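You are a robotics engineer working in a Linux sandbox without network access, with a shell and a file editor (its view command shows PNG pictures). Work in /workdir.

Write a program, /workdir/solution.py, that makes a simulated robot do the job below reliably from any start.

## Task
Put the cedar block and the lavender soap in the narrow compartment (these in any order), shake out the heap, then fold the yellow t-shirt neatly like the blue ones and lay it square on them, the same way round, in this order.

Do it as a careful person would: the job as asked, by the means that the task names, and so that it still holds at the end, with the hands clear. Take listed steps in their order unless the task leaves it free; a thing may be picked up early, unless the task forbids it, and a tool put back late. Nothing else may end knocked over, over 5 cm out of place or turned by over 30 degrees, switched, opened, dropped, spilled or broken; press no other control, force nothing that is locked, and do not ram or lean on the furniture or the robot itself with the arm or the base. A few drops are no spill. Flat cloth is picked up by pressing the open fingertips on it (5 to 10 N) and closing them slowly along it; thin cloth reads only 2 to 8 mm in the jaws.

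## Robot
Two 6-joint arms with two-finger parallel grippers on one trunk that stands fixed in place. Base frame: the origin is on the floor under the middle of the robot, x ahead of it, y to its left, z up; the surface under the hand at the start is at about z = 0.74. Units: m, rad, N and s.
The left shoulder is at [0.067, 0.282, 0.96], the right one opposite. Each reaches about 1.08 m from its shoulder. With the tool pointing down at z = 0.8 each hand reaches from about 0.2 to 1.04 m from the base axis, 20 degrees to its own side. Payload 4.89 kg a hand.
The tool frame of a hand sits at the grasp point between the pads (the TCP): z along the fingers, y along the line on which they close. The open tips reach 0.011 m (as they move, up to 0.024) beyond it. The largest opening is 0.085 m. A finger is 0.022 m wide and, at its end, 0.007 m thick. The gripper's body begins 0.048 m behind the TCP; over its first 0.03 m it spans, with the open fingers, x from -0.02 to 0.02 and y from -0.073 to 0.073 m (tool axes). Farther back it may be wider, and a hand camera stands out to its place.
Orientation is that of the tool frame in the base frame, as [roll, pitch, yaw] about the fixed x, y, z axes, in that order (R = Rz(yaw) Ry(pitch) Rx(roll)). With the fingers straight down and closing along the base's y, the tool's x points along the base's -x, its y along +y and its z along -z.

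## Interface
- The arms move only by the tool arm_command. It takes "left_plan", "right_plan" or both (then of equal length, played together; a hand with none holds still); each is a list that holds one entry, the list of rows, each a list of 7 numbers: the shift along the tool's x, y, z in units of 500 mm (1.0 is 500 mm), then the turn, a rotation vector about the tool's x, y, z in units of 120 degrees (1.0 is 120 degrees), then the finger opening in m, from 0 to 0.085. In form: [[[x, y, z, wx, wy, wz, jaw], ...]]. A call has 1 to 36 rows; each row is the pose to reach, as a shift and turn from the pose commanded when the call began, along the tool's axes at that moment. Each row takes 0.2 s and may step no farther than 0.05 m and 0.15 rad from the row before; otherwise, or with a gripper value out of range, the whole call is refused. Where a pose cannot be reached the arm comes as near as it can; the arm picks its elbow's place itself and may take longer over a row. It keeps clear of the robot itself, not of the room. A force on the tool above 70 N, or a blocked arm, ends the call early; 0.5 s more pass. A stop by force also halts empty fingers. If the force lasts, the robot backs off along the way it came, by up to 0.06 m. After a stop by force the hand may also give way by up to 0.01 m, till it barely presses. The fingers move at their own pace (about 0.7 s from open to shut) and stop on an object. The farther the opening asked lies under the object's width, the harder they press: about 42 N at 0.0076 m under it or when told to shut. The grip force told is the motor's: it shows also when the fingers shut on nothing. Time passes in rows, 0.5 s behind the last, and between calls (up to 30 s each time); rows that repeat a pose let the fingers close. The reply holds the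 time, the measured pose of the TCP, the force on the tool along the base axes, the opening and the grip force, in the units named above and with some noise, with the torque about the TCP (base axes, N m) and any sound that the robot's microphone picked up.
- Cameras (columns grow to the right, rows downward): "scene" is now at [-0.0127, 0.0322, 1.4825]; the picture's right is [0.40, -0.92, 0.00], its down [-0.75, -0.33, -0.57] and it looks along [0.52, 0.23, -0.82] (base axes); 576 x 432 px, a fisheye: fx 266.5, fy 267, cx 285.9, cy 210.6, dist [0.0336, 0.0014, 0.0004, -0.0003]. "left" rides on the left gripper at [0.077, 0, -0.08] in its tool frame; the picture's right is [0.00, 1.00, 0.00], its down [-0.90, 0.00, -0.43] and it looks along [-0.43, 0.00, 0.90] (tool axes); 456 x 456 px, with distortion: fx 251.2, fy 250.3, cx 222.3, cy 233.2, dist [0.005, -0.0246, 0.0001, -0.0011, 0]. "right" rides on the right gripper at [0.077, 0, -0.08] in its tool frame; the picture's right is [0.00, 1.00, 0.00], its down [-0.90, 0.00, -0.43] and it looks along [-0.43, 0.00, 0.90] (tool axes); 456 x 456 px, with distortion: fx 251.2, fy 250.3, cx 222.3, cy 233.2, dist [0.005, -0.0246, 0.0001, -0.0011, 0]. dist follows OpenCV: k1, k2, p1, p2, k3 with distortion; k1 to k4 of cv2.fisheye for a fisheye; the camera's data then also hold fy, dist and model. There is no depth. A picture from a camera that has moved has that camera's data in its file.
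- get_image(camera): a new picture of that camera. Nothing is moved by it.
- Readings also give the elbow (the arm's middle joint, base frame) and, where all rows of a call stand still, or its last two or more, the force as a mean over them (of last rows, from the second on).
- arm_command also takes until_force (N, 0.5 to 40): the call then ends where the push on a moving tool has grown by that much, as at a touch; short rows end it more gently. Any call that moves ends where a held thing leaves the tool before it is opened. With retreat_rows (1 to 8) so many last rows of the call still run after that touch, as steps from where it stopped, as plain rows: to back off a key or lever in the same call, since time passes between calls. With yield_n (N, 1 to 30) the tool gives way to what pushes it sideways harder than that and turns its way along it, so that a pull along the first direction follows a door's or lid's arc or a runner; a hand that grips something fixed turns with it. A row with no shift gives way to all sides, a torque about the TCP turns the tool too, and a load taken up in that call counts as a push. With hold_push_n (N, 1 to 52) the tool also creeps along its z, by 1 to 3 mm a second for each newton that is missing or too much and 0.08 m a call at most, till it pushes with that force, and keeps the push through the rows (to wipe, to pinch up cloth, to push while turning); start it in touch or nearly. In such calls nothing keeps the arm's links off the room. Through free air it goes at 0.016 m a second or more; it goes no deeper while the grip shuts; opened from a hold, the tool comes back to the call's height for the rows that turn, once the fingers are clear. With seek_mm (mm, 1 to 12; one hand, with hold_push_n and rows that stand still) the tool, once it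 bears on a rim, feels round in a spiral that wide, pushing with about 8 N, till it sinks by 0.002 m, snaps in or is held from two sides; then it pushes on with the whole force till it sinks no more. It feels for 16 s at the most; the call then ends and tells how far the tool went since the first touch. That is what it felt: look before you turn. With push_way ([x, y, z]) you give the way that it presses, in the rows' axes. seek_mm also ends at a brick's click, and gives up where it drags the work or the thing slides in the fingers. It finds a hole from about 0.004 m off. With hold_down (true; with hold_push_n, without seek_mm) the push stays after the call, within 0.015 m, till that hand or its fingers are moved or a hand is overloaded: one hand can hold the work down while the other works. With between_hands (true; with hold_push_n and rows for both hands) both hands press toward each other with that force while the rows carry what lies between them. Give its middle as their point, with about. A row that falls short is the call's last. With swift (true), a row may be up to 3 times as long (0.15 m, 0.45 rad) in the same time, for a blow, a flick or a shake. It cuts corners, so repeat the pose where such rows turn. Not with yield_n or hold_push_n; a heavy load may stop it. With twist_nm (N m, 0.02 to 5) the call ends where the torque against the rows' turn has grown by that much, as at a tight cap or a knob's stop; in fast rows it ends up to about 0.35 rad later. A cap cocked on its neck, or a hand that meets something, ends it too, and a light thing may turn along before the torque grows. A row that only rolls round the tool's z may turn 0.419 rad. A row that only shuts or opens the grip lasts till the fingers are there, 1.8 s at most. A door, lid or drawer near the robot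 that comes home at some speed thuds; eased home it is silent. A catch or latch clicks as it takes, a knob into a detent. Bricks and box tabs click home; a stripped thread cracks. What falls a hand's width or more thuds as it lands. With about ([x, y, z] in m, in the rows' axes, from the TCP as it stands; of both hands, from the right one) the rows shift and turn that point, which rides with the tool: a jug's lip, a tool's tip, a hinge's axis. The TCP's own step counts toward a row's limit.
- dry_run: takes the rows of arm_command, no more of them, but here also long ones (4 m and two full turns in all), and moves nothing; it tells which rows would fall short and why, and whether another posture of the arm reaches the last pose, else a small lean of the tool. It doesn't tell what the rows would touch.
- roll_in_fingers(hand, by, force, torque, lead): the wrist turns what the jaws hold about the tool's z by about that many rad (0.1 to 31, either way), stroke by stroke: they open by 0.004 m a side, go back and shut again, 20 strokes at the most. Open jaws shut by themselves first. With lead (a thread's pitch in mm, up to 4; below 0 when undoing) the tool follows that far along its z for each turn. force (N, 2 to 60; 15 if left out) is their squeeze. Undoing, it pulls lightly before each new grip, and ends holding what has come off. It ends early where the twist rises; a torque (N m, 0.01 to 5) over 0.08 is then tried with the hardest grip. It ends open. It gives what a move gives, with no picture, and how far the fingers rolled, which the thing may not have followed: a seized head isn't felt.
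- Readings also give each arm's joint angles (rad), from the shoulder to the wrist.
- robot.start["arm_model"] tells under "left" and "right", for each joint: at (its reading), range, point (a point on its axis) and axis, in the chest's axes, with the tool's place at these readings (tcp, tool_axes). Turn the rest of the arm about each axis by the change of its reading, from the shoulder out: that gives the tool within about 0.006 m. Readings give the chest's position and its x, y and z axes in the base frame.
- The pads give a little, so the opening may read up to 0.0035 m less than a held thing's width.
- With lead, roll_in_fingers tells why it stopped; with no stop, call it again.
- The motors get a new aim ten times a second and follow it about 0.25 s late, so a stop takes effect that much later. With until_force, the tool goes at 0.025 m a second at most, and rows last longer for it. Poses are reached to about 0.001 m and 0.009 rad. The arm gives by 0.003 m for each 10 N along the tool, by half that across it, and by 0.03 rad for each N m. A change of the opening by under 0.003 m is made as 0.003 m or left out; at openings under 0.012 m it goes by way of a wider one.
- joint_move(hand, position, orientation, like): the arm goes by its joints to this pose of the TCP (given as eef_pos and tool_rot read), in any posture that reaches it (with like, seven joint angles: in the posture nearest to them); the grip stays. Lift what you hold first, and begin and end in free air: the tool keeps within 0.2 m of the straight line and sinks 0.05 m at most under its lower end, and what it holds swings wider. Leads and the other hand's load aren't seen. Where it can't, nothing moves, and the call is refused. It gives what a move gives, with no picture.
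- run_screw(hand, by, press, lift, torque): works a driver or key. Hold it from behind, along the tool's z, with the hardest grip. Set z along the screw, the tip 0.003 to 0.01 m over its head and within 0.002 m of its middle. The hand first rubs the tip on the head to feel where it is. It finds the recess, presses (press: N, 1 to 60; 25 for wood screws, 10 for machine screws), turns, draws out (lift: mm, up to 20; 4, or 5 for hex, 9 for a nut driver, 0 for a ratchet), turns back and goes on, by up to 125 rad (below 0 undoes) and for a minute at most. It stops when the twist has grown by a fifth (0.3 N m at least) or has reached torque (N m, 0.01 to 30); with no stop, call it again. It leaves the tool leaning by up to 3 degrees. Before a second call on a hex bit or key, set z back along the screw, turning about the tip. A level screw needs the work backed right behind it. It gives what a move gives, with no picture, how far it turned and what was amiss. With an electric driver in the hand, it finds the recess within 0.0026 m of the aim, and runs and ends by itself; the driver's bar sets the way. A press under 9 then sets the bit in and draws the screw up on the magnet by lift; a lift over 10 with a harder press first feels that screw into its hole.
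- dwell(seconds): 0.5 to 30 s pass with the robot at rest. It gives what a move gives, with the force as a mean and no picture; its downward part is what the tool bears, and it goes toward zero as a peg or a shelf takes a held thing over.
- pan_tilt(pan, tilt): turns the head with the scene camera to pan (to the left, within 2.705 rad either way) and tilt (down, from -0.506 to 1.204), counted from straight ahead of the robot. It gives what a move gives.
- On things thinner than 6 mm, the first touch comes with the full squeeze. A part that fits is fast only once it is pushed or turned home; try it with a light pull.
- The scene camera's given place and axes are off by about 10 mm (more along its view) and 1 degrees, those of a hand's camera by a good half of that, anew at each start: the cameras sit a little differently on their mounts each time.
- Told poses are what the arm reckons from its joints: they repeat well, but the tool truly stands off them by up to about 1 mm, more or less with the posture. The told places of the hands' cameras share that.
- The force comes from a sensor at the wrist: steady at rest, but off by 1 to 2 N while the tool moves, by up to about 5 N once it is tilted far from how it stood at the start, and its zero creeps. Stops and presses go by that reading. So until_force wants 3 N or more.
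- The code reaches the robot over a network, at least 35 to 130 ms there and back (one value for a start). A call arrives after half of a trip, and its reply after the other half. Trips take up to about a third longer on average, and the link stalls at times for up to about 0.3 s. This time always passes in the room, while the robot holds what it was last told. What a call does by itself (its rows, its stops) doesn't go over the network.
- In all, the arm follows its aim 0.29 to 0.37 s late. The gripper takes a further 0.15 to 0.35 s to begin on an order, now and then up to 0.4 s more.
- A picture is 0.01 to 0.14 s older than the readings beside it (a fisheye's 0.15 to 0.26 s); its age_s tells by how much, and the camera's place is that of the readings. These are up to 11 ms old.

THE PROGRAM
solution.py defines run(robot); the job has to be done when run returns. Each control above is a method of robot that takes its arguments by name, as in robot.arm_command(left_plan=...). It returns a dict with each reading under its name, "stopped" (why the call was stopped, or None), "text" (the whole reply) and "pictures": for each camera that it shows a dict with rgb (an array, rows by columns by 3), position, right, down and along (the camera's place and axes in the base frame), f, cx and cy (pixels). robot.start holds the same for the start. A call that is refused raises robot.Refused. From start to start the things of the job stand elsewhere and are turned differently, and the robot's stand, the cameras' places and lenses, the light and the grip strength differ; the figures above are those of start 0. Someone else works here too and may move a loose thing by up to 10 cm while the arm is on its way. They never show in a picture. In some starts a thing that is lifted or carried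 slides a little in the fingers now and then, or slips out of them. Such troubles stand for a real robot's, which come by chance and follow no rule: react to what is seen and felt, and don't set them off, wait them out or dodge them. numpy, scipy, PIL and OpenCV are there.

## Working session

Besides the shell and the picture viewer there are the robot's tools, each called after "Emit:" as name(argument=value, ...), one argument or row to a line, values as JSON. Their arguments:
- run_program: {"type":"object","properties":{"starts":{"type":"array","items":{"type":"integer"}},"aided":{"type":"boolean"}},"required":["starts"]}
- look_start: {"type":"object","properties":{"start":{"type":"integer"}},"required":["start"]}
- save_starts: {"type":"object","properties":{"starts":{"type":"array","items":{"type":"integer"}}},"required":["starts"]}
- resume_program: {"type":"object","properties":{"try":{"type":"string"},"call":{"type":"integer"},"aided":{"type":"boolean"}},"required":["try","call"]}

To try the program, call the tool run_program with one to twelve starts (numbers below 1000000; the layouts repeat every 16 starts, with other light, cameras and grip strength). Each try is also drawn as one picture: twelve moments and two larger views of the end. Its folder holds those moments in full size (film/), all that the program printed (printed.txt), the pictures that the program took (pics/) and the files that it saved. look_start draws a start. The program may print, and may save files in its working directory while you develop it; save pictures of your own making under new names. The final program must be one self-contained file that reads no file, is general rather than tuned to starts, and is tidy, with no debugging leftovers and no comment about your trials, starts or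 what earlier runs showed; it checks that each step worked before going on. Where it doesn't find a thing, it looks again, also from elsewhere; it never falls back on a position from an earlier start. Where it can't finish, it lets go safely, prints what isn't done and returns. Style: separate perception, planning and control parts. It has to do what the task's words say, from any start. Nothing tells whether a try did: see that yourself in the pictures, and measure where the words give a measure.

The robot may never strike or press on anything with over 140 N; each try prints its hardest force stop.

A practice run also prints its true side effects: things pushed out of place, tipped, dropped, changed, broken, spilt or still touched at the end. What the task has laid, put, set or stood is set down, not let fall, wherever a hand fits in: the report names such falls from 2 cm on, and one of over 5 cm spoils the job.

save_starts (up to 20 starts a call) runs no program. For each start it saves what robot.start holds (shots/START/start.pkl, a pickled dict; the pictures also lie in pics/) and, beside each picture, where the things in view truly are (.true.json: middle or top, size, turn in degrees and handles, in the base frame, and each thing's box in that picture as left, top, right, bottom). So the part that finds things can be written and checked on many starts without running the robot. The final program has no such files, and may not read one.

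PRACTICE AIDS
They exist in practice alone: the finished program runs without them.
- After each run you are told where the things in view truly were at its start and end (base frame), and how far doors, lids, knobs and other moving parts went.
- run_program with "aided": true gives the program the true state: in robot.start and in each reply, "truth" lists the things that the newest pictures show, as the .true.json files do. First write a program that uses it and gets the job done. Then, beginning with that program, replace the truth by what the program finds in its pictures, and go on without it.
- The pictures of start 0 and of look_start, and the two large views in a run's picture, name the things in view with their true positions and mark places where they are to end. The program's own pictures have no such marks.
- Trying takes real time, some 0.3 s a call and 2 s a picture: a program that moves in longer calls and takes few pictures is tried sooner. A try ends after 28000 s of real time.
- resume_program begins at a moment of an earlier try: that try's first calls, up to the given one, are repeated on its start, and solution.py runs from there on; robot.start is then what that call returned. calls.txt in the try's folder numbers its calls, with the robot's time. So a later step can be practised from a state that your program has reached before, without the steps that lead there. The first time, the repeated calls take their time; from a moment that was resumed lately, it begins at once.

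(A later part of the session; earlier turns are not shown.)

```bash
cd /workdir; cat src/b_see.py; cat src/d_ctl.py
```

```text
# ---------------------------------------------------------------------------------------------
# Perception
# ---------------------------------------------------------------------------------------------

# Tests on a pixel's red/green and blue/green ratios, each relative to that of the table top,
# and on its brightness.
COLOURS = {
    "yellow": lambda red, blue, light: (blue < 0.395 * (1 + red)) & (red < 1.17),
    "print": lambda red, blue, light: (red > 1.22) & (blue < 1.05),
    "blue": lambda red, blue, light: (red < 0.87) & (blue > 1.14),
    "not wood": lambda red, blue, light: blue > 1.09,
    "glare": lambda red, blue, light: (blue > 1.12) & (light > 215),
    "cedar block": lambda red, blue, light: (red > np.interp(light * (blue > 0.85), (160, 205), (1.19, 1.09))) & (blue < 1.12),
    "lavender soap": lambda red, blue, light: (red * blue > 1.24) & (blue > 1.2) & (red > 0.92),
}
WOOD = np.array([1.055, 0.84])      # the table top's ratios relative to those of grey


def hue(colours):
    return (colours[..., ::2] + 1.0) / (colours[..., 1:2] + 1.0)


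def camera_axes(picture):
    return np.array([picture["right"], picture["down"], picture["along"]], float).T


def feature_rays(picture):
    """Directions in camera axes, and descriptors, of a hand camera's keypoints."""
    grey = cv2.createCLAHE(3.0, (6, 6)).apply(cv2.cvtColor(picture["rgb"], cv2.COLOR_RGB2GRAY))
    sift = cv2.SIFT_create(1500, contrastThreshold=0.015, enable_precise_upscale=True)
    keys, descriptors = sift.detectAndCompute(grey, None)
    lens = np.array([[picture["f"], 0, picture["cx"]], [0, picture["fy"], picture["cy"]], [0, 0, 1]])
    pixels = np.array([key.pt for key in keys]).reshape(-1, 1, 2)
    flat = cv2.undistortPoints(pixels, lens, np.array(picture["dist"], float)).reshape(-1, 2)
    rays = np.c_[flat, np.ones(len(flat))]
    return rays / np.linalg.norm(rays, axis=1, keepdims=True), descriptors


def calibrate(pictures):
    """The shift and turn of a hand camera on its mount that make matched rays meet."""
    features = [feature_rays(picture) for picture in pictures]
    pairs, rays = [], []
    for i, j in itertools.combinations(range(len(pictures)), 2):
        for best, second in cv2.BFMatcher().knnMatch(features[i][1], features[j][1], k=2):
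            if best.distance < 0.78 * second.distance:
                pairs.append((i, j))
                rays.append((features[i][0][best.queryIdx], features[j][0][best.trainIdx]))
    rays = np.array(rays)
    axes = np.array([camera_axes(picture) for picture in pictures])[np.array(pairs)]
    places = np.array([picture["position"] for picture in pictures])[np.array(pairs)]

    def misses(mount):
        """The angle by which the two rays of each match miss, and how far ahead they cross."""
        first, second = np.einsum("nkij,nkj->kni", axes @ turn(mount[3:]), rays)
        baseline = np.diff(places + axes @ mount[:3], axis=1)[:, 0]
        normal = np.cross(first, second)
        sine = np.linalg.norm(normal, axis=1) + 1e-9
        ranges = [np.sum(np.cross(baseline, ray) * normal, axis=1) / sine ** 2 for ray in (second, first)]
        return np.sum(baseline * normal, axis=1) / sine / (np.hypot(*ranges) + 1e-9), np.minimum(*ranges)

    mount, spread = np.zeros(6), np.array([0.004] * 3 + [0.007] * 3)
    for gate in (0.04, 0.012, 0.005):
        miss, ahead = misses(mount)
        good = (np.abs(miss) < gate) & (ahead > 0.15) & (ahead < 2)
        mount = least_squares(lambda m: np.r_[misses(m)[0][good] / 0.002, m / spread], mount,
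                              loss="soft_l1", x_scale=spread).x
    return mount


class View:
    """A picture with its camera's corrected place and the table's colour in it."""

    def __init__(self, picture, mount=np.zeros(6)):
        self.picture = picture
        self.position = picture["position"] + camera_axes(picture) @ mount[:3]
        self.axes = camera_axes(picture) @ turn(mount[3:])
        self.balance = self.table_hue()

    def table_hue(self):
        if self.picture["model"] == "fisheye":      # the table is the brighter half of what lies ahead
            ahead = self.colours(Grid(BASE, (0.4, 1.0), (-0.3, 0.5), 0.01).points(TABLE)).reshape(-1, 3)
            guess = np.median(hue(ahead[ahead[:, 1] >= np.median(ahead[:, 1])]), axis=0)
        else:                                       # the grey gripper is the darkest part of the lowest rows
            lowest = self.picture["rgb"][-60:].reshape(-1, 3)
            guess = hue(lowest[lowest[:, 1] <= np.percentile(lowest[:, 1], 30)].mean(axis=0)) * WOOD
        pixels = self.picture["rgb"][::2, ::2].reshape(-1, 3)
        wood = np.all(np.abs(hue(pixels) - guess) < 0.06, axis=1) & (pixels[:, 1] > 120) & (pixels[:, 0] < 253)
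        return np.median(hue(pixels[wood]), axis=0) if wood.sum() > 500 else guess

    def project(self, points):
        x, y, z = np.moveaxis((points - self.position) @ self.axes, -1, 0)
        k = self.picture["dist"]
        if self.picture["model"] == "fisheye":
            radius = np.hypot(x, y) + 1e-12
            angle = np.arctan2(radius, z)
            scale = angle * np.polyval([k[3], k[2], k[1], k[0], 1], angle ** 2) / radius
            u, v = x * scale, y * scale
        else:
            x, y = x / np.maximum(z, 1e-4), y / np.maximum(z, 1e-4)
            square = np.minimum(x * x + y * y, 2.5)
            scale = np.polyval([k[4], k[1], k[0], 1], square)
            u = x * scale + 2 * k[2] * x * y + k[3] * (square + 2 * x * x)
            v = y * scale + 2 * k[3] * x * y + k[2] * (square + 2 * y * y)
        return self.picture["f"] * u + self.picture["cx"], self.picture["fy"] * v + self.picture["cy"]

    def colours(self, points):
        """The colours seen at a grid of points; black outside the picture."""
        columns, rows = (np.clip(pixel, -9, 9999).astype(np.float32) for pixel in self.project(points))
        seen = cv2.remap(self.picture["rgb"], columns, rows, cv2.INTER_LINEAR)
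        return cv2.GaussianBlur(seen.astype(float), (0, 0), 0.8)

    def shows(self, colour, points):
        seen = self.colours(points)
        red, blue = np.moveaxis(hue(seen) / self.balance, -1, 0)
        return COLOURS[colour](red, blue, seen[..., 1]) & (seen[..., 1] > 55)

    def behind_fingers(self, points):
        """Whether a hand's open fingers may hide these points from its camera."""
        x, y, z = np.moveaxis((points - self.position) @ self.axes, -1, 0)
        return (np.abs(x) > 0.25 * z) & (y > 0.16 * z + 0.7 * np.maximum(np.abs(x) - 0.55 * z, 0))


class Grid:
    """A level raster, to see a part of the table as from straight above."""

    def __init__(self, frame, xs, ys, pitch=0.002):
        self.x, self.y = np.meshgrid(np.arange(*xs, pitch), np.arange(*ys, pitch))
        self.frame, self.pitch = frame, pitch

    def points(self, z):
        return self.frame.at(self.x, self.y, z)

    def mask(self, views, colour, heights):
        """The cells that have this colour in all of the views and at all of the heights."""
        return np.all([view.shows(colour, self.points(z)) for view in views for z in heights], axis=0)

    def blobs(self, mask, thinnest=0.006):
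        """The mask's patches with their holes filled, largest first."""
        brush = np.ones((round(thinnest / self.pitch) | 1,) * 2, np.uint8)
        mask = cv2.morphologyEx(mask.astype(np.uint8), cv2.MORPH_OPEN, brush)
        contours = cv2.findContours(mask, cv2.RETR_EXTERNAL, cv2.CHAIN_APPROX_NONE)[0]
        flat = self.points(TABLE)
        return [Blob(flat[cv2.drawContours(np.zeros_like(mask), [contour], 0, 1, -1) > 0],
                     flat[contour[:, 0, 1], contour[:, 0, 0]], self.pitch)
                for contour in sorted(contours, key=cv2.contourArea, reverse=True)[:12]]


class Blob:
    """A patch of one colour: its cells and its outline, in the base frame."""

    def __init__(self, cells, outline, pitch):
        self.cells, self.outline, self.pitch = cells, outline, pitch
        self.area = len(cells) * pitch ** 2
        self.middle = cells.mean(axis=0)

    def box(self):
        """The smallest rectangle round it, x along its length."""
        centre, size, degrees = cv2.minAreaRect(self.outline[:, :2].astype(np.float32))
        angle = np.radians(degrees + 90 * (size[1] > size[0]))
        return Frame(centre, angle, np.sort(size)[::-1] + self.pitch / 2)

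    def hull(self):
        """Indices of the outline's convex corners, in the outline's order."""
        return np.sort(cv2.convexHull(self.outline[:, :2].astype(np.float32), returnPoints=False)[:, 0])

    def distance(self, points):
        """Distance from the outline."""
        return np.linalg.norm(np.asarray(points)[..., None, :2] - self.outline[:, :2], axis=-1).min(axis=-1)


class Scene(namedtuple("Scene", "pile tray compartment edge")):
    """The frames of the things that stay where they are."""

    def floor_at(self, point):
        if self.pile.distance(point) < 0:
            return PILE_TOP
        return TRAY_FLOOR if self.tray.distance(point) < 0 else TABLE


def convex_patches(mask, sure):
    """The mask's small patches that have a fair share of sure cells, filled out to their convex hulls."""
    filled = np.zeros(mask.shape, bool)
    solid = cv2.morphologyEx(mask.astype(np.uint8), cv2.MORPH_OPEN, np.ones((3, 3)))
    for contour in cv2.findContours(solid, cv2.RETR_EXTERNAL, cv2.CHAIN_APPROX_SIMPLE)[0]:
        if 12 < max(cv2.boundingRect(contour)[2:]) < 100:
            patch = cv2.fillConvexPoly(np.zeros_like(solid), cv2.convexHull(contour), 1) > 0
            filled |= patch & (sure[patch].mean() > 0.1)
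    return filled


def find_roughly(view):
    """Middles of the yellow heap and of the blue pile beside it, from the head camera."""
    grid = Grid(BASE, (0.2, 1.15), (-0.6, 0.6), 0.004)
    heaps = [blob for blob in grid.blobs(grid.mask([view], "yellow", [TRAY_RIM]), 0.03) if blob.area > 0.012]
    piles = [blob for blob in grid.blobs(grid.mask([view], "blue", [PILE_TOP]), 0.03) if 0.025 < blob.area < 0.08]
    if not heaps or not piles:
        return None
    return heaps[0].middle, min(piles, key=lambda blob: np.linalg.norm(blob.middle - heaps[0].middle)).middle


def find_pile(view, near):
    """The top shirt of the blue pile, y toward its collar."""
    grid = Grid(Frame(near, 0.0), (-0.25, 0.25), (-0.25, 0.25), 0.001)
    boxes = [blob.box() for blob in grid.blobs(grid.mask([view], "blue", [PILE_TOP - 0.004]), 0.011)]
    if not boxes or not (0.15 < boxes[0].size[1] and boxes[0].size[0] < 0.28):
        return None
    pile = Frame(boxes[0].origin, boxes[0].angle - np.pi / 2, boxes[0].size[::-1])
    top = Grid(pile, (-0.05, 0.05), (0.022 - pile.size[1] / 2, pile.size[1] / 2 - 0.022))
    shade = np.log(view.colours(top.points(PILE_TOP))[..., 1] + 1)
    seams = (shade - cv2.GaussianBlur(shade, (0, 0), 3)) ** 2
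    collar_ahead = seams[top.y > 0.04].mean() > seams[top.y < -0.04].mean()
    return pile if collar_ahead else pile.shifted(0, 0, np.pi)


def find_tray(view, pile):
    """The tray's outer rectangle, y from the narrow compartment to the wide one, and the narrow one."""
    grid = Grid(pile, (-0.25, 0.25), (-0.28, 0.28), 0.001)
    mask = grid.mask([view], "not wood", [TRAY_FLOOR]) & ~view.behind_fingers(grid.points(TRAY_FLOOR))
    floors = grid.blobs(mask, 0.011)
    wide = [blob for blob in floors if blob.area > 0.04 and pile.distance(blob.middle) < 0]
    narrow = [blob for blob in floors if 0.2 < blob.box().size[0] < 0.3 and 0.03 < blob.box().size[1] < 0.08]
    if not wide or not narrow:
        return None
    floor = Blob(wide[0].cells, np.vstack([wide[0].outline, narrow[0].outline]), grid.pitch).box()
    if abs(floor.size[1] - narrow[0].box().size[0]) > 0.012 or floor.size[0] > 0.36:
        return None
    angle = floor.angle + np.pi * ((wide[0].middle - narrow[0].middle) @ floor.ex < 0) - np.pi / 2
    tray = Frame(floor.origin, angle, floor.size[::-1] + 2 * TRAY_WALL)
    # The divider hides a strip of the narrow floor; its top edge shows where that floor ends.
    seen_to = np.percentile(tray.local(narrow[0].outline)[:, 1], 80)
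    eye = tray.local(view.position)[1]
    ends = seen_to + max(eye - seen_to, 0) * (TRAY_RIM - TRAY_FLOOR) / (view.position[2] - TRAY_FLOOR)
    begins = -floor.size[0] / 2
    return tray, Frame(tray.at(0, (begins + ends) / 2), angle, (floor.size[1], ends - begins))


def find_table_edge(view, tray):
    """Axes on the table's near edge: x along it, zero at the tray's middle, and y into the table."""
    grid = Grid(tray, (-0.62, -0.16), (-0.36, -0.13))
    green = view.colours(grid.points(TABLE))[..., 1]
    rise = np.clip(green[2:] - green[:-2], 0, 20) * (cv2.erode(green, np.ones((9, 9)))[1:-1] > 80)
    xs, columns = grid.x[0], np.arange(green.shape[1])

    def strength(line):
        rows = np.round((np.polyval(line, xs) - grid.y[1, 0]) / grid.pitch).astype(int)
        return rise[np.clip(rows, 0, len(rise) - 1), columns].mean()

    line = max(itertools.product(np.arange(-0.14, 0.14, 0.005), np.arange(-0.3, -0.15, 0.002)), key=strength)
    return tray.shifted(0, line[1], np.arctan(line[0])) if strength(line) > 5 else None


def find_block(view, name, scene, near, reach):
    """The footprint of a block within reach of a point: what its top and its foot have in common."""
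    grid = Grid(Frame(near, 0.0), (-reach, reach), (-reach, reach), 0.001)
    along, inward = np.moveaxis(scene.edge.local(grid.points(TABLE)), -1, 0)
    footprint = (inward > 0.004) & (along < scene.tray.size[0] / 2)
    on_wood = scene.tray.distance(grid.points(TABLE)) > 0
    for z in scene.floor_at(near) + np.array([0.003, BLOCK_HEIGHT - 0.002]):
        coloured = grid.mask([view], name, [z])
        shining = grid.mask([view], "glare", [z]) & on_wood & (name == "lavender soap")
        footprint &= convex_patches(coloured | shining, coloured)
    for blob in grid.blobs(footprint, 0.008):
        box = blob.box()
        if 0.043 < box.size[0] < 0.066 and 0.016 < box.size[1] < 0.048 and blob.area > 0.65 * box.size.prod():
            return box
    return None


def find_shirt(views, scene):
    """The yellow shirt on the table. Several views from different sides trim off what stands high."""
    grid = Grid(scene.edge, (-0.74, -0.1), (-0.04, 0.6))
    mask = grid.mask(views, "yellow", [TABLE + 0.005]) & (scene.tray.distance(grid.points(TABLE)) > 0.006)
    blobs = grid.blobs(mask)
    return blobs[0] if blobs and blobs[0].area > 0.012 else None


def find_packet(view, pile):
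    """The yellow shirt on the pile."""
    grid = Grid(pile, (-0.2, 0.2), (-0.22, 0.22))
    blobs = grid.blobs(grid.mask([view], "yellow", [PILE_TOP + 0.012]), 0.014)
    return blobs[0] if blobs and blobs[0].area > 0.012 else None


def print_showing(view, shirt):
    """Whether the print on the shirt's front can be seen."""
    grid = Grid(Frame(shirt.middle, 0.0), (-0.25, 0.25), (-0.25, 0.25))
    spots = grid.blobs(grid.mask([view], "print", [TABLE + 0.005]), 0.01)
    return any(np.linalg.norm(shirt.cells - spot.middle, axis=1).min() < 0.004 for spot in spots if spot.area < 0.004)


def heap_ends(heap):
    """A point on each of the two ends that stick out farthest from each other, the left one first."""
    corners = heap.outline[heap.hull()]
    tips = max(itertools.combinations(corners, 2), key=lambda pair: np.linalg.norm(pair[0] - pair[1]))
    ends = []
    for tip, other in (tips, tips[::-1]):
        depth, aside = Frame(tip, heading_of(other - tip)).local(heap.cells).T
        ends.append(heap.cells[(np.abs(depth - 0.018) < 0.002) & (np.abs(aside) < 0.04)].mean(axis=0))
    return sorted(ends, key=lambda point: -point[1])


class Outline:
    """A shirt that lies with its collar end toward the tray, in its own axes: x from the hem, y across."""

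    def __init__(self, blob, edge):
        self.blob = blob
        self.place(edge)
        for _ in range(3):      # the hem and the sides next to it stand at right angles
            points = self.frame.local(blob.outline) @ [1, 1j]
            chords = (np.roll(points, 4) - np.roll(points, -4))[points.real < 0.12]
            self.place(self.frame.shifted(0, 0, np.angle(np.sum(chords ** 4)) / 4))
        self.neck = self.find_neck()

    def place(self, frame):
        """Takes these axes, moved along their x to the hem."""
        x, y = frame.local(self.blob.cells).T
        lanes = np.linspace(*np.percentile(y[x < x.min() + 0.15], [15, 85]), 15)
        hem = np.median([x[np.abs(y - lane) < 0.003].min(initial=1.0) for lane in lanes])
        self.frame, self.x, self.y = frame.shifted(hem, 0), x - hem, y
        self.length = self.x.max()

    def centre_on_neck(self, unfolded):
        """Lays the x axis through the middles of neck and hem, the latter reckoned from the unfolded sides."""
        hem = self.frame.at(0, np.mean([self.flank(side) - side * HALF_BODY for side in unfolded]))
        self.place(Frame(hem, self.frame.angle if self.neck is None else heading_of(self.neck - hem)))
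        return self

    def centre_on_sides(self):
        """Lays the x axis midway between the two sides."""
        stations = np.linspace(0.04, self.length - 0.06, 20)
        slope, offset = np.polyfit(stations, [(self.side(x, -1) + self.side(x, 1)) / 2 for x in stations], 1)
        self.place(self.frame.shifted(0, offset, np.arctan(slope)))
        return self

    def side(self, x, side):
        """The y of the near (-1) or far (1) edge."""
        band = side * self.y[np.abs(self.x - x) < 0.004]
        if not len(band):
            raise Trouble("the shirt is shorter than it should be")
        return side * band.max()

    def flank(self, side):
        """The y of a side next to the hem."""
        return np.median([self.side(x, side) for x in np.linspace(0.04, 0.1, 7)])

    def lane(self, y, beyond=0.0):
        """The x of the cells at this y."""
        cells = self.x[(np.abs(self.y - y) < 0.003) & (self.x > beyond)]
        if not len(cells):
            raise Trouble("a part of the shirt does not show")
        return cells

    def top(self, y):
        """The x of the upper edge, at the lower side of a finger's width."""
        return min(self.lane(y + aside).max() for aside in (-0.006, 0, 0.006))

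    def width(self, x):
        return self.side(x, 1) - self.side(x, -1)

    def find_neck(self):
        """The point between the two tips of the neckline, if they show at the outline's end."""
        corners = self.blob.outline[self.blob.hull()]
        for first, second in zip(corners, np.roll(corners, -1, axis=0)):
            middle, chord = (first + second) / 2, second - first
            if (0.075 < abs(chord @ self.frame.ey) < 0.14 and abs(chord @ self.frame.ex) < 0.04
                    and self.frame.local(middle)[0] > self.length - 0.025
                    and np.linalg.norm(self.blob.outline - middle, axis=1).min() > 0.006):
                return middle
        return None


def near_shoulder_width(shirt, frame):
    """From the neckline's near tip to the near edge, in a shirt that lies roughly along these axes."""
    x, y = frame.local(shirt.cells).T
    tip = np.argmax(np.where(y < 0.014, x, -np.inf))
    return y[tip] - np.median([y[np.abs(x - x[tip] + down) < 0.003].min(initial=y[tip]) for down in (0.05, 0.06, 0.07)])


# ---------------------------------------------------------------------------------------------
# Control
# ---------------------------------------------------------------------------------------------

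class Arms:
    """Moves the hands, and tells by Trouble when a move did not go as asked."""

    def __init__(self, robot):
        self.robot = robot
        self.state = dict(robot.start)
        self.opening = {hand: min(OPEN, self.gap(hand)) for hand in HANDS}

    def gap(self, hand):
        return self.state[hand + "_finger_gap"]

    def holds(self, hand):
        return self.state[hand + "_finger_force"] > 5 and self.gap(hand) > 0.001

    def aims(self):
        """Where the hands are now."""
        aims = {}
        for hand in HANDS:
            axes = Rotation.from_euler("xyz", self.state[hand + "_tool_rot"]).as_matrix()
            aims[hand] = Aim(self.state[hand + "_eef_pos"] + TIP * axes[:, 2], axes, self.opening[hand])
        return aims

    def picture(self, camera):
        reply = self.robot.get_image(camera=camera)
        self.state.update(reply)
        return reply["pictures"][camera]

    def turn_head(self, pan, tilt):
        self.state.update(self.robot.pan_tilt(pan=pan, tilt=tilt))

    @staticmethod
    def command(now, aim):
        shift = (aim.tip - TIP * aim.axes[:, 2]) - (now.tip - TIP * now.axes[:, 2])
        twist = Rotation.from_matrix(now.axes.T @ aim.axes).as_rotvec()
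        return [*map(float, shift @ now.axes / 0.5), *map(float, twist / np.radians(120)),
                float(np.clip(aim.opening, 0, OPEN))]

    def play(self, rows, hands, **options):
        """Sends rows to the robot; returns why it stopped early, or None."""
        for first in range(0, len(rows), 36):
            now, part = self.aims(), rows[first:first + 36]
            plans = {hand + "_plan": [[self.command(now[hand], row[hand]) for row in part]] for hand in hands}
            try:
                self.state.update(self.robot.arm_command(**plans, **options))
            except self.robot.Refused as refusal:
                raise Trouble(f"a move was refused ({refusal})")
            self.opening.update({hand: part[-1][hand].opening for hand in hands})
            if self.state["stopped"]:
                return self.state["stopped"]
        return None

    def move(self, *legs, step=0.044, swift=False):
        rows = rows_through(self.aims(), legs, step, swift)
        if not hands_clear(rows):
            raise Trouble("the hands would meet")
        hands = [hand for hand in HANDS if any(hand in leg for leg in legs)]
        stopped = self.play(rows, hands, **({"swift": True} if swift else {}))
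        if stopped:
            raise Trouble(stopped)
        if any(np.linalg.norm(self.aims()[hand].tip - rows[-1][hand].tip) > 0.025 for hand in hands):
            raise Trouble("a hand did not get to its place")

    def travel(self, goals):
        """Moves empty hands through free air, one after the other if they would meet."""
        alone = [{hand: aim} for hand, aim in goals.items()]
        for legs in ([goals], alone, alone[::-1]):
            if hands_clear(rows_through(self.aims(), legs, 0.044)):
                return self.move(*legs)
        return self.move(PARKED, goals)

    def sink(self, hand, height, force=6):
        """Lowers a hand until it touches; returns how far above the height it came to rest."""
        now = self.aims()
        rows = rows_through(now, [{hand: Aim(at_height(now[hand].tip, height))}], 0.004)
        stopped = self.play(rows, [hand], until_force=force)
        if stopped and "left the tool" in stopped:
            raise Trouble(stopped)
        return self.aims()[hand].tip[2] - height

    def set_jaws(self, openings):
        self.move({hand: Aim(opening=opening) for hand, opening in openings.items()})

    def pinch(self, grips):
        """Presses both hands' open fingertips on the cloth and closes them along it."""
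        apart = unit(at_height(grips["left"].tip - grips["right"].tip, 0.0))
        self.travel({hand: aim._replace(tip=aim.tip + 0.06 * SIDE[hand] * apart + 0.14 * UP)
                     for hand, aim in grips.items()})
        self.move(shifted(grips, 0.05 * UP), grips)
        stopped = self.play([self.aims()] * 5, HANDS, hold_push_n=7)
        stopped = stopped or self.play([{hand: aim._replace(opening=0.0) for hand, aim in self.aims().items()}],
                                       HANDS, hold_push_n=7)
        if stopped:
            raise Trouble(stopped)
        self.check_hold()

    def check_hold(self):
        for hand in HANDS:
            if self.gap(hand) < 0.0012:
                raise Trouble(f"the {hand} hand holds no cloth")

    def carry(self, legs, **options):
        self.move(*legs, **options)
        self.check_hold()

    def draw_taut(self, hand, way):
        """Moves one hand along a way until the cloth between the two pulls; returns their distance."""
        now = self.aims()
        stopped = self.play(rows_through(now, [{hand: Aim(now[hand].tip + way)}], 0.005), [hand], until_force=3)
        if stopped and "left the tool" in stopped:
            raise Trouble(stopped)
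        self.check_hold()
        return np.linalg.norm(self.aims()["left"].tip - self.aims()["right"].tip)

    def release(self, opening, away, hands=HANDS):
        """Opens hands and draws them off the cloth, first along it and then upward."""
        self.move({hand: Aim(self.aims()[hand].tip + 0.004 * UP, None, opening) for hand in hands})
        now = {hand: self.aims()[hand] for hand in hands}
        self.move(shifted(now, away), shifted(now, away + 0.08 * UP))

    def let_go(self, scene):
        """Sets down whatever the hands still hold and raises them."""
        holding = [hand for hand in HANDS if self.holds(hand)]
        now = self.aims()
        if holding and scene and max(now[hand].tip[2] for hand in holding) > PILE_TOP + 0.08:
            middle = np.mean([now[hand].tip for hand in holding], axis=0)
            over = scene.edge.at(-0.36, 0.22, middle[2]) - middle
            lowest = min(aim.tip[2] for aim in now.values())
            down = over - 0.12 * scene.edge.ey + (TABLE + 0.05 - lowest) * UP
            self.play(rows_through(now, [shifted(now, over), shifted(now, down)], 0.04), HANDS)
        for hand in holding:
            if self.gap(hand) > 0.015:
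                self.sink(hand, TABLE)
        now = {hand: aim._replace(opening=min(OPEN, max(self.gap(hand) + 0.012, 0.04)))
               for hand, aim in self.aims().items()}
        raised = {hand: aim._replace(tip=at_height(aim.tip, max(aim.tip[2], 0.92))) for hand, aim in now.items()}
        for leg in (now, raised):
            self.play(rows_through(self.aims(), [leg], 0.04), HANDS)
```

```bash
cd /workdir/dev; cat fin.py st.py; ls ../runs | tail -20; python fin.py 016 81 82 83 84 86 87
```

```text
"""fin.py RUN [starts]: last strip view and the final packet, per start"""
from ev import *
ims=[]
for s,d in dirs(sys.argv[1],[int(a) for a in sys.argv[2:]]):
    m,sc=scene(d); fs=sorted(glob.glob(d+'/pics/*_left.png'))
    ps=[loadpic(f) for f in fs]
    hi=[(f,p) for f,p in zip(fs,ps) if p['along'][2]<-0.9 and p['position'][2]>1.09]
    strip=[f for f,p in hi if sc.edge.local(p['position'])[0]<-0.25][-1]
    a=td(strip,sc.edge,m,(-0.66,-0.14),(-0.02,0.26),res=0.00114,step=0)
    b=td(fs[-1],sc.pile,m,(-0.16,0.16),(-0.16,0.16),z=0.8,res=0.0007,step=0)
    x,y=sc.pile.size/2; cv2.rectangle(b,(int((0.16-x)/0.0007),int((0.16-y)/0.0007)),(int((0.16+x)/0.0007),int((0.16+y)/0.0007)),(255,0,0),1)
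    ims.append(np.vstack([a[:,:456],b[:,:456]]))
tile(ims,4 if len(ims)>6 else 3)
"""st.py RUN starts: every overhead view of the shirt after the heap's shake"""
from ev import *
ims=[]
for s,d in dirs(sys.argv[1],[int(a) for a in sys.argv[3:]]):
    m,sc=scene(d); fs=sorted(glob.glob(d+'/pics/*_left.png'))
    first=sorted(glob.glob(d+'/pics/*_scene.png'))[1]
    ps=[(f,loadpic(f)) for f in fs if f[-12:-9]>first[-13:-10]]
    hi=[f for f,p in ps if p['along'][2]<-0.8 and p['position'][2]>1.09 and sc.edge.local(p['position'])[0]<-0.2]
    for i in eval(sys.argv[2]):
        ims.append(td(hi[min(i,len(hi)-1)],sc.edge,m,(-0.74,-0.1),(-0.05,0.55),res=0.0019,step=0.1))
tile(ims,4)
015_start68
015_start69
015_start70
015_start71
015_start72
015_start75
015_start77
015_start79
016_start80
016_start81
016_start82
016_start83
016_start84
016_start86
016_start87
016_start88
016_start89
016_start90
016_start92
016_start93
```

View /workdir/pics/s.png

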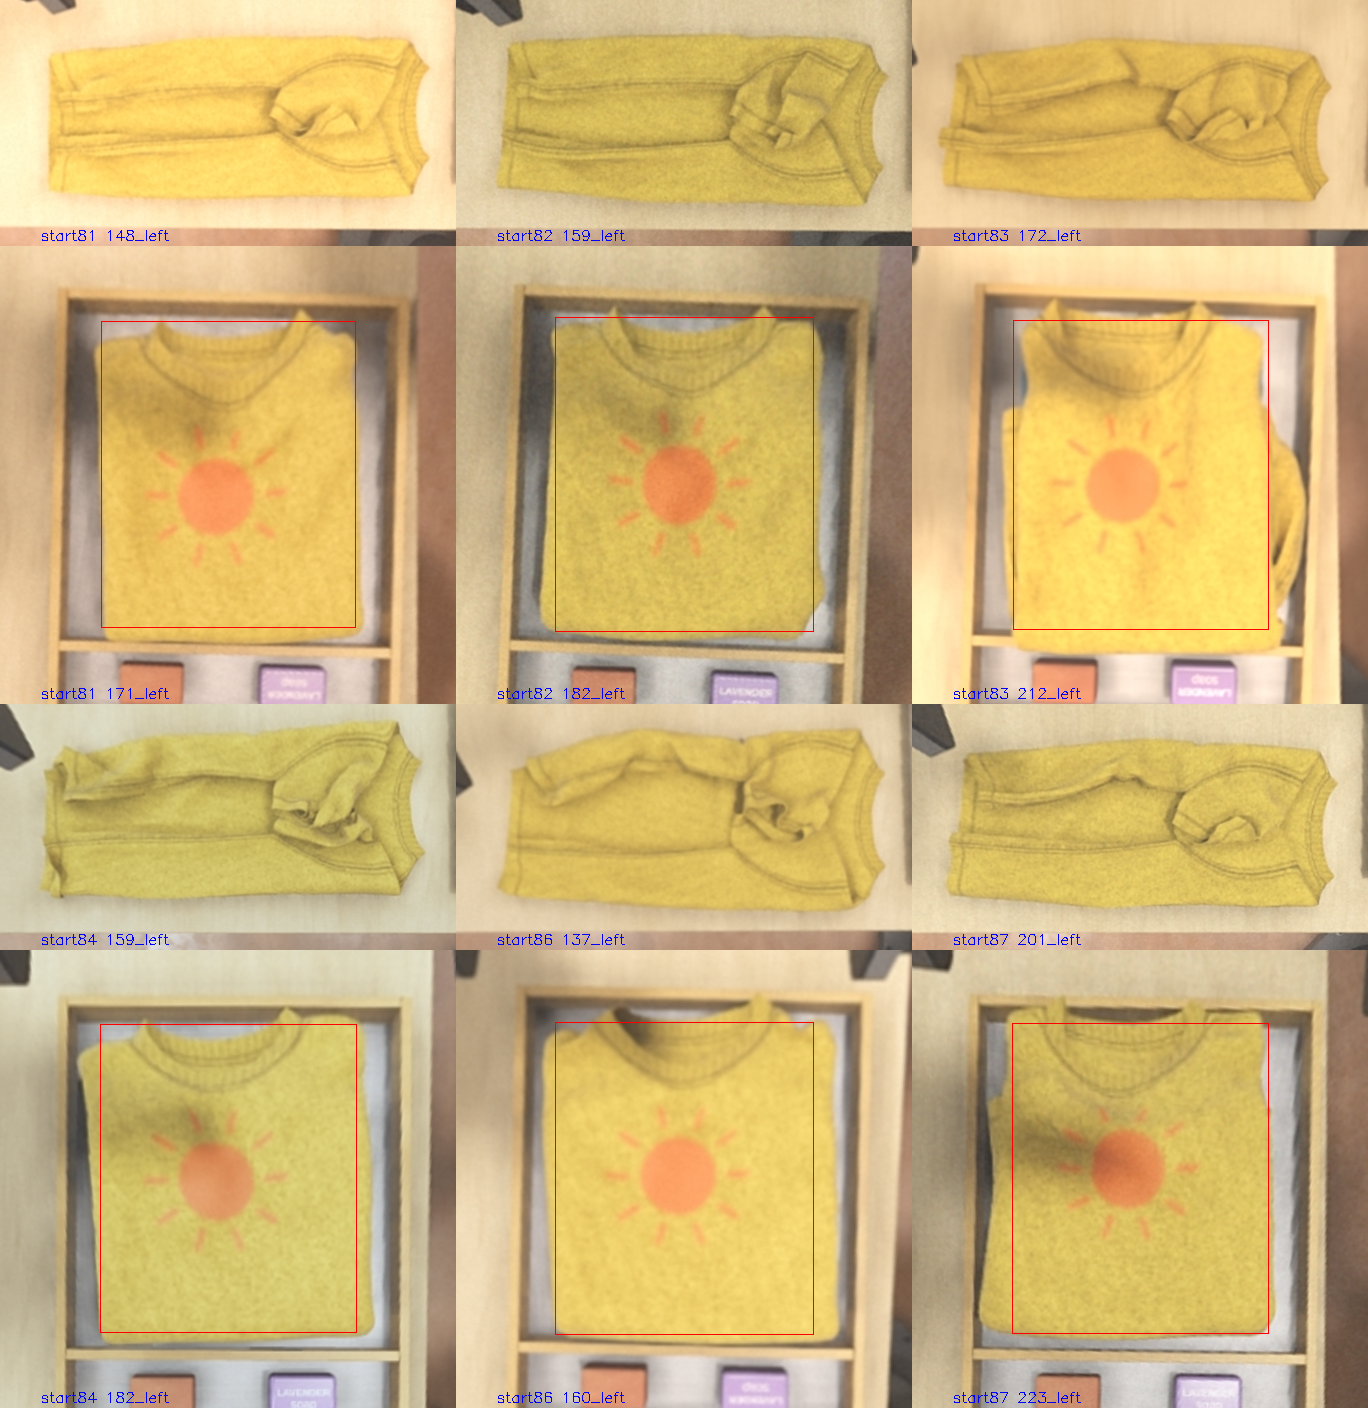

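```bash
cd /workdir/dev; python fin.py 016 89 92 93; cp ../pics/s.png ../pics/s2.png; python st.py 016 '[0,1,2,3]' 80 90 83 87 93
```

```text
(no output)
```

View /workdir/pics/s2.png

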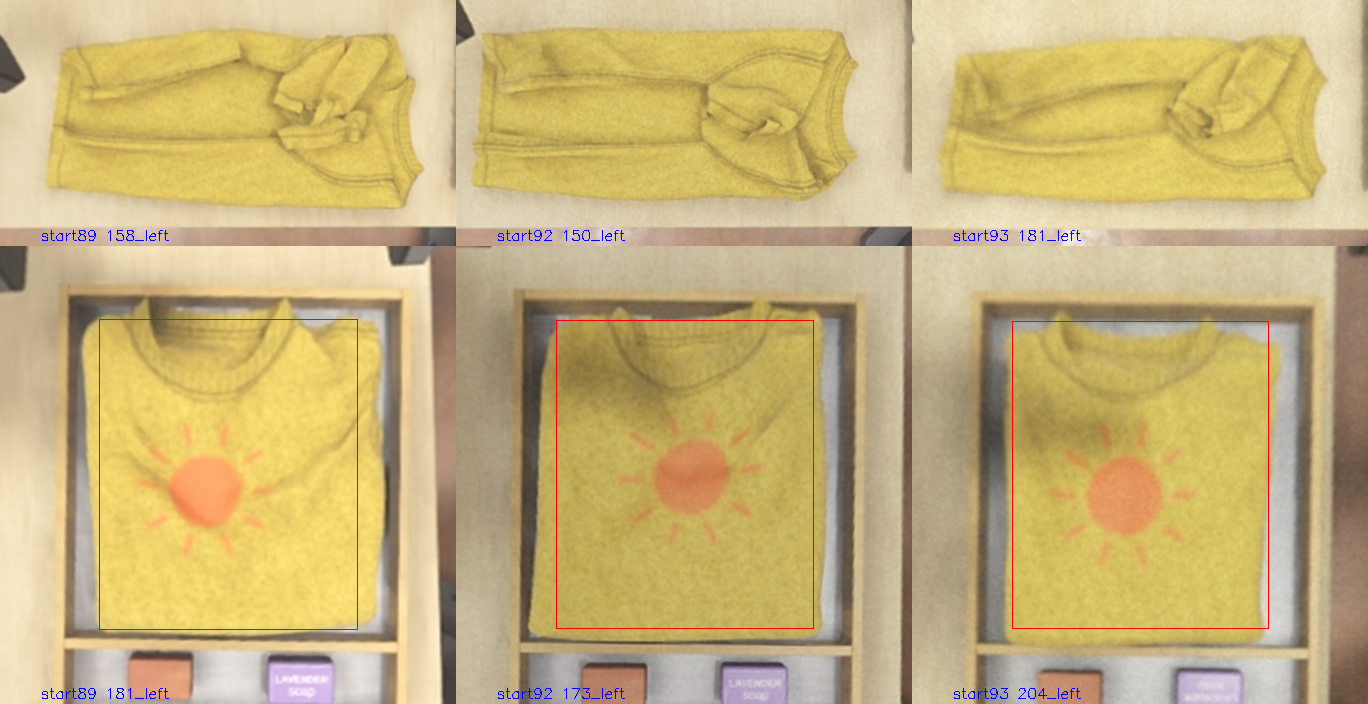

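View /workdir/pics/s.png

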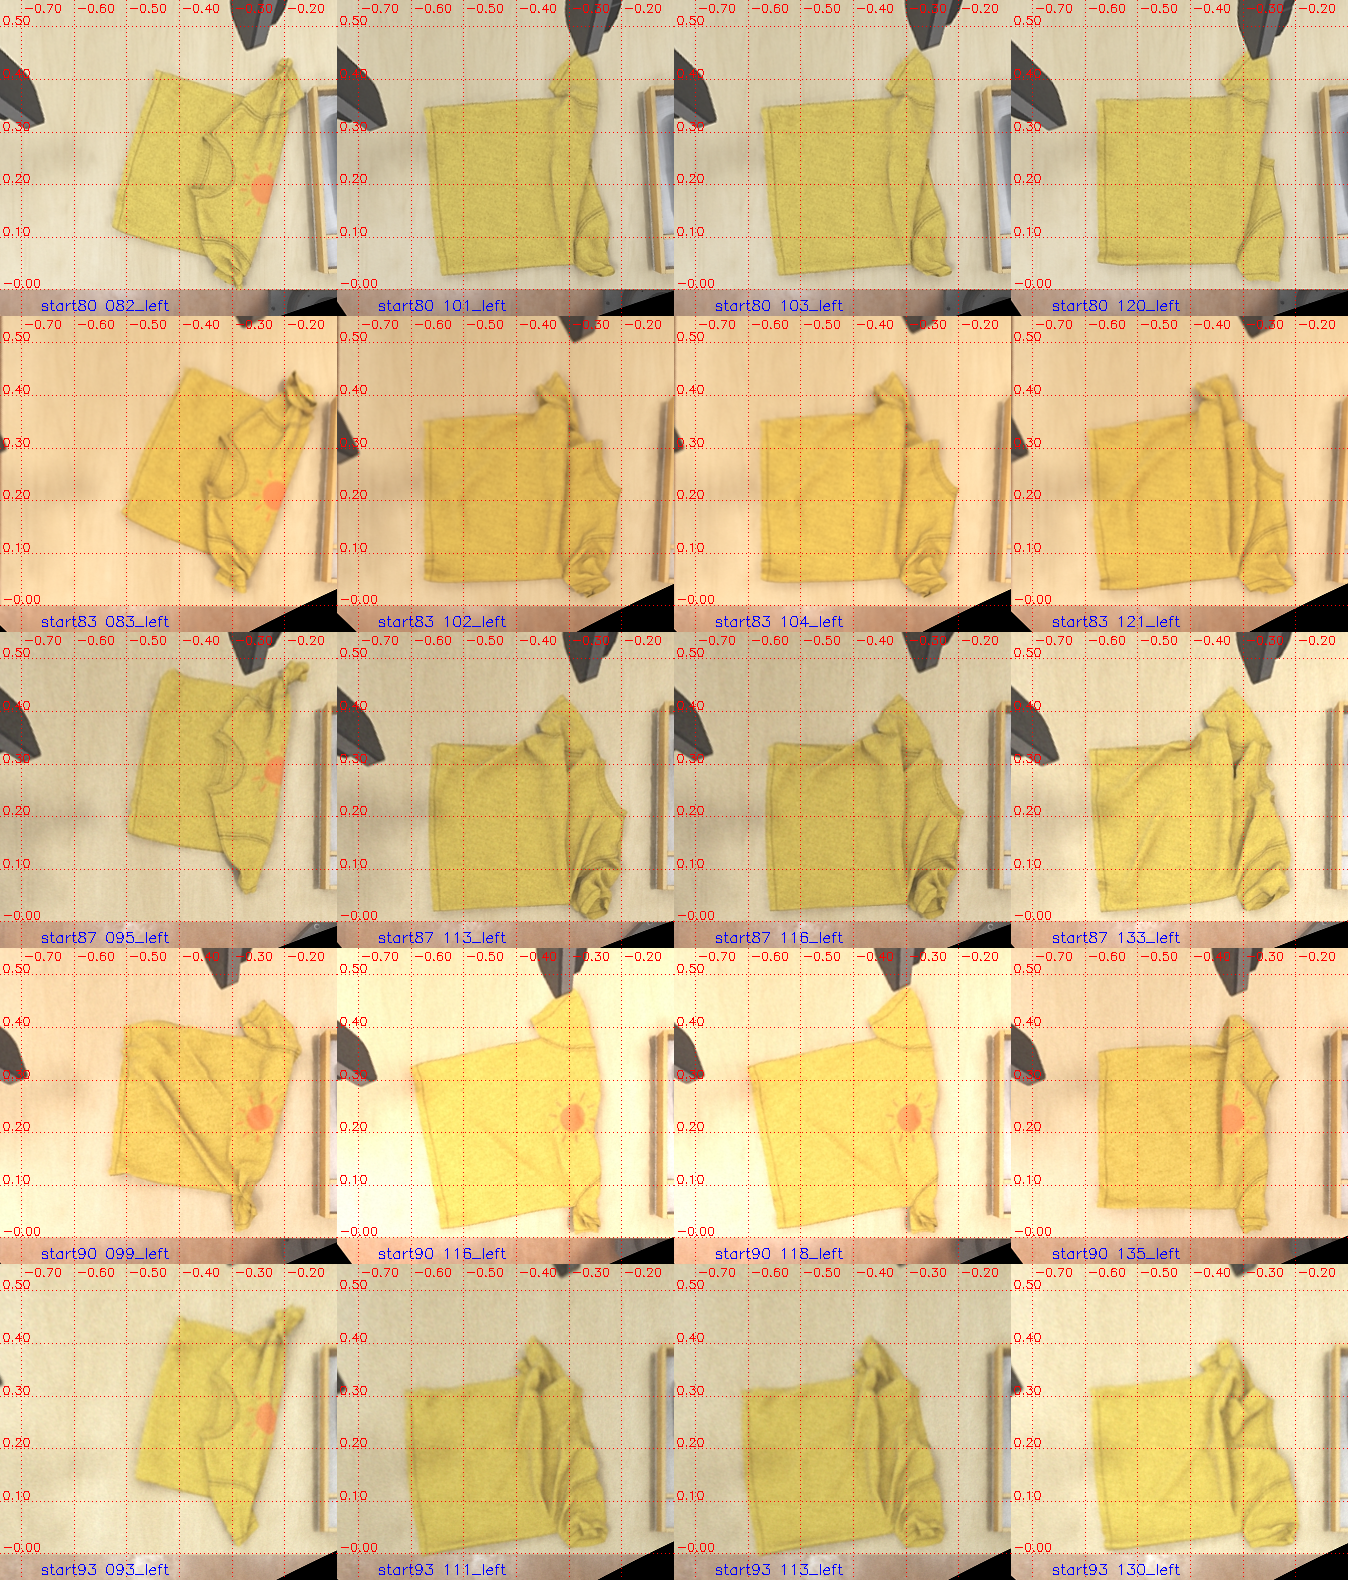

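```bash
cd /workdir/dev; python st.py 016 '[0,1]' 81 82 84 86 89 92 88; for s in 80 83 87 93 81 82 84 86 89 92 90; do echo == $s $(grep VARIANT ../runs/016_start$s/log.txt); grep -E "SPAN" ../runs/016_start$s/log.txt | tr '\n' ' '; echo; done; grep -vE "TRUE|OUTLINE" ../runs/016_start88/log.txt | tail -22 | cut -c1-330
```

```text
== 80 VARIANT {'PAT': True}
   SPAN 0.324    SPAN 0.327    SPAN 0.333    SPAN 0.342 
== 83 VARIANT {'TIP_HOLD': True, 'PAT': True}
   SPAN 0.306    SPAN 0.332    SPAN 0.344 
== 87 VARIANT {'TIP_HOLD': True, 'UNTWIST': 1.3}
   SPAN 0.331    SPAN 0.325    SPAN 0.323    SPAN 0.345 
== 93 VARIANT {'TIP_HOLD': True}
   SPAN 0.317    SPAN 0.347    SPAN 0.345 
== 81 VARIANT {'TIP_HOLD': True}
   SPAN 0.346 
== 82 VARIANT {'TIP_HOLD': True, 'UNTWIST': 1.3, 'SLEEVE_OPENING': 0.036, 'SLEEVE_DEPTH': 0.012}
   SPAN 0.336    SPAN 0.339 
== 84 VARIANT {}
   SPAN 0.343 
== 86 VARIANT {'SLEEVE_OPENING': 0.036, 'SLEEVE_DEPTH': 0.012}
   SPAN 0.347 
== 89 VARIANT {'UNTWIST': 1.3}
   SPAN 0.304    SPAN 0.344 
== 92 VARIANT {'UNTWIST': 1.3, 'SLEEVE_OPENING': 0.036, 'SLEEVE_DEPTH': 0.012}
   SPAN 0.291 
== 90 VARIANT {'TIP_HOLD': True, 'UNTWIST': 1.3, 'PAT': True}
   SPAN 0.294    SPAN 0.296    SPAN 0.311    SPAN 0.322 
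t=125.1 real=367 shake_out n=1 {} l:[0.934 0.33  0.92 ] F[-0. -0. -0.] gap 0.0548 r:[0.591 0.245 0.92 ] F[-0. -0.  0.] gap 0.0422  
t=129.5 real=372 see_shirt n=18 {} l:[0.802 0.293 1.109] F[-0. -0. -1.] gap 0.0847 r:[ 0.45  -0.499  0.979] F[ 1. -0.  1.] gap 0.0422  
   PINCH left [-0.464  0.222] twist -0.00 tilt 0.00 right [-0.296  0.073] twist -0.00 tilt 0.20
t=135.0 real=380 shake_out_by_side n=19 {} l:[0.932 0.327 0.904] F[-0. -0.  0.] gap 0.0414 r:[0.593 0.245 0.892] F[-0.  0.  0.] gap 0.0333  ['left hand out of reach, approached as far as the arm can: row 18 (row 18: the arm would meet the other arm; short by 0.007 m and 0.017 rad)', 'right hand out of reach, approached as far as
PRINT Trying again: a hand did not get to its place
t=136.5 real=382 shake_out n=1 {} l:[0.932 0.327 0.904] F[-0. -0.  0.] gap 0.0536 r:[0.593 0.245 0.892] F[0. 0. 0.] gap 0.0451  
t=137.4 real=383 shake_out n=1 {} l:[0.932 0.327 0.92 ] F[ 0. -0. -0.] gap 0.0536 r:[0.593 0.245 0.92 ] F[ 1. -0.  0.] gap 0.0451  
t=141.9 real=388 see_shirt n=18 {} l:[0.801 0.295 1.109] F[-1.  0.  0.] gap 0.0851 r:[ 0.453 -0.5    0.982] F[ 1. -0.  1.] gap 0.0451  
   PINCH left [-0.464  0.223] twist -0.00 tilt 0.00 right [-0.297  0.073] twist 0.00 tilt 0.20
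t=146.8 real=395 shake_out_by_side n=19 {} l:[0.933 0.327 0.903] F[-0. -0. -0.] gap 0.0422 r:[0.594 0.246 0.896] F[0. 0. 0.] gap 0.0333  ['left hand out of reach, approached as far as the arm can: row 18 (row 18: the arm would meet the other arm; short by 0.006 m and 0.017 rad)', 'right hand out of reach, approached as far as th
PRINT Trying again: a hand did not get to its place
t=148.1 real=397 shake_out n=1 {} l:[0.933 0.327 0.903] F[ 0.  0. -0.] gap 0.0540 r:[0.594 0.246 0.896] F[0. 0. 1.] gap 0.0451  
t=149.0 real=398 shake_out n=1 {} l:[0.933 0.327 0.919] F[-0. -1. -0.] gap 0.0540 r:[0.594 0.245 0.921] F[-0.  0.  1.] gap 0.0451  
t=153.4 real=403 see_shirt n=18 {} l:[0.801 0.294 1.109] F[ 0.  0. -0.] gap 0.0851 r:[ 0.453 -0.5    0.982] F[0. 0. 0.] gap 0.0451  
   PINCH left [-0.464  0.222] twist -0.00 tilt 0.00 right [-0.297  0.073] twist 0.00 tilt 0.20
t=158.8 real=412 shake_out_by_side n=19 {} l:[0.933 0.327 0.903] F[-0.  0.  0.] gap 0.0422 r:[0.593 0.247 0.897] F[0. 0. 1.] gap 0.0326  ['left hand out of reach, approached as far as the arm can: row 18 (row 18: the arm would meet the other arm; short by 0.005 m and 0.017 rad)', 'right hand out of reach, approached as far as th
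PRINT Trying again: a hand did not get to its place
t=160.1 real=416 shake_out n=1 {} l:[0.933 0.327 0.903] F[ 0. -0.  0.] gap 0.0540 r:[0.593 0.247 0.897] F[ 1. -0.  1.] gap 0.0444  
t=161.0 real=417 shake_out n=1 {} l:[0.933 0.327 0.92 ] F[-0. -0. -0.] gap 0.0540 r:[0.594 0.246 0.92 ] F[ 1. -0.  1.] gap 0.0444  
t=162.4 real=418  n=1 {} l:[0.933 0.327 0.92 ] F[ 1. -0. -0.] gap 0.0659 r:[0.593 0.246 0.92 ] F[ 1. -0.  1.] gap 0.0562  
t=163.3 real=420  n=1 {} l:[0.933 0.327 0.92 ] F[ 0. -0. -0.] gap 0.0659 r:[0.594 0.246 0.92 ] F[ 1. -0.  0.] gap 0.0562  
PRINT Stopped: a hand did not get to its place. Not done: shake out the heap; fold the t-shirt's sides; lay it folded and square on the pile
```

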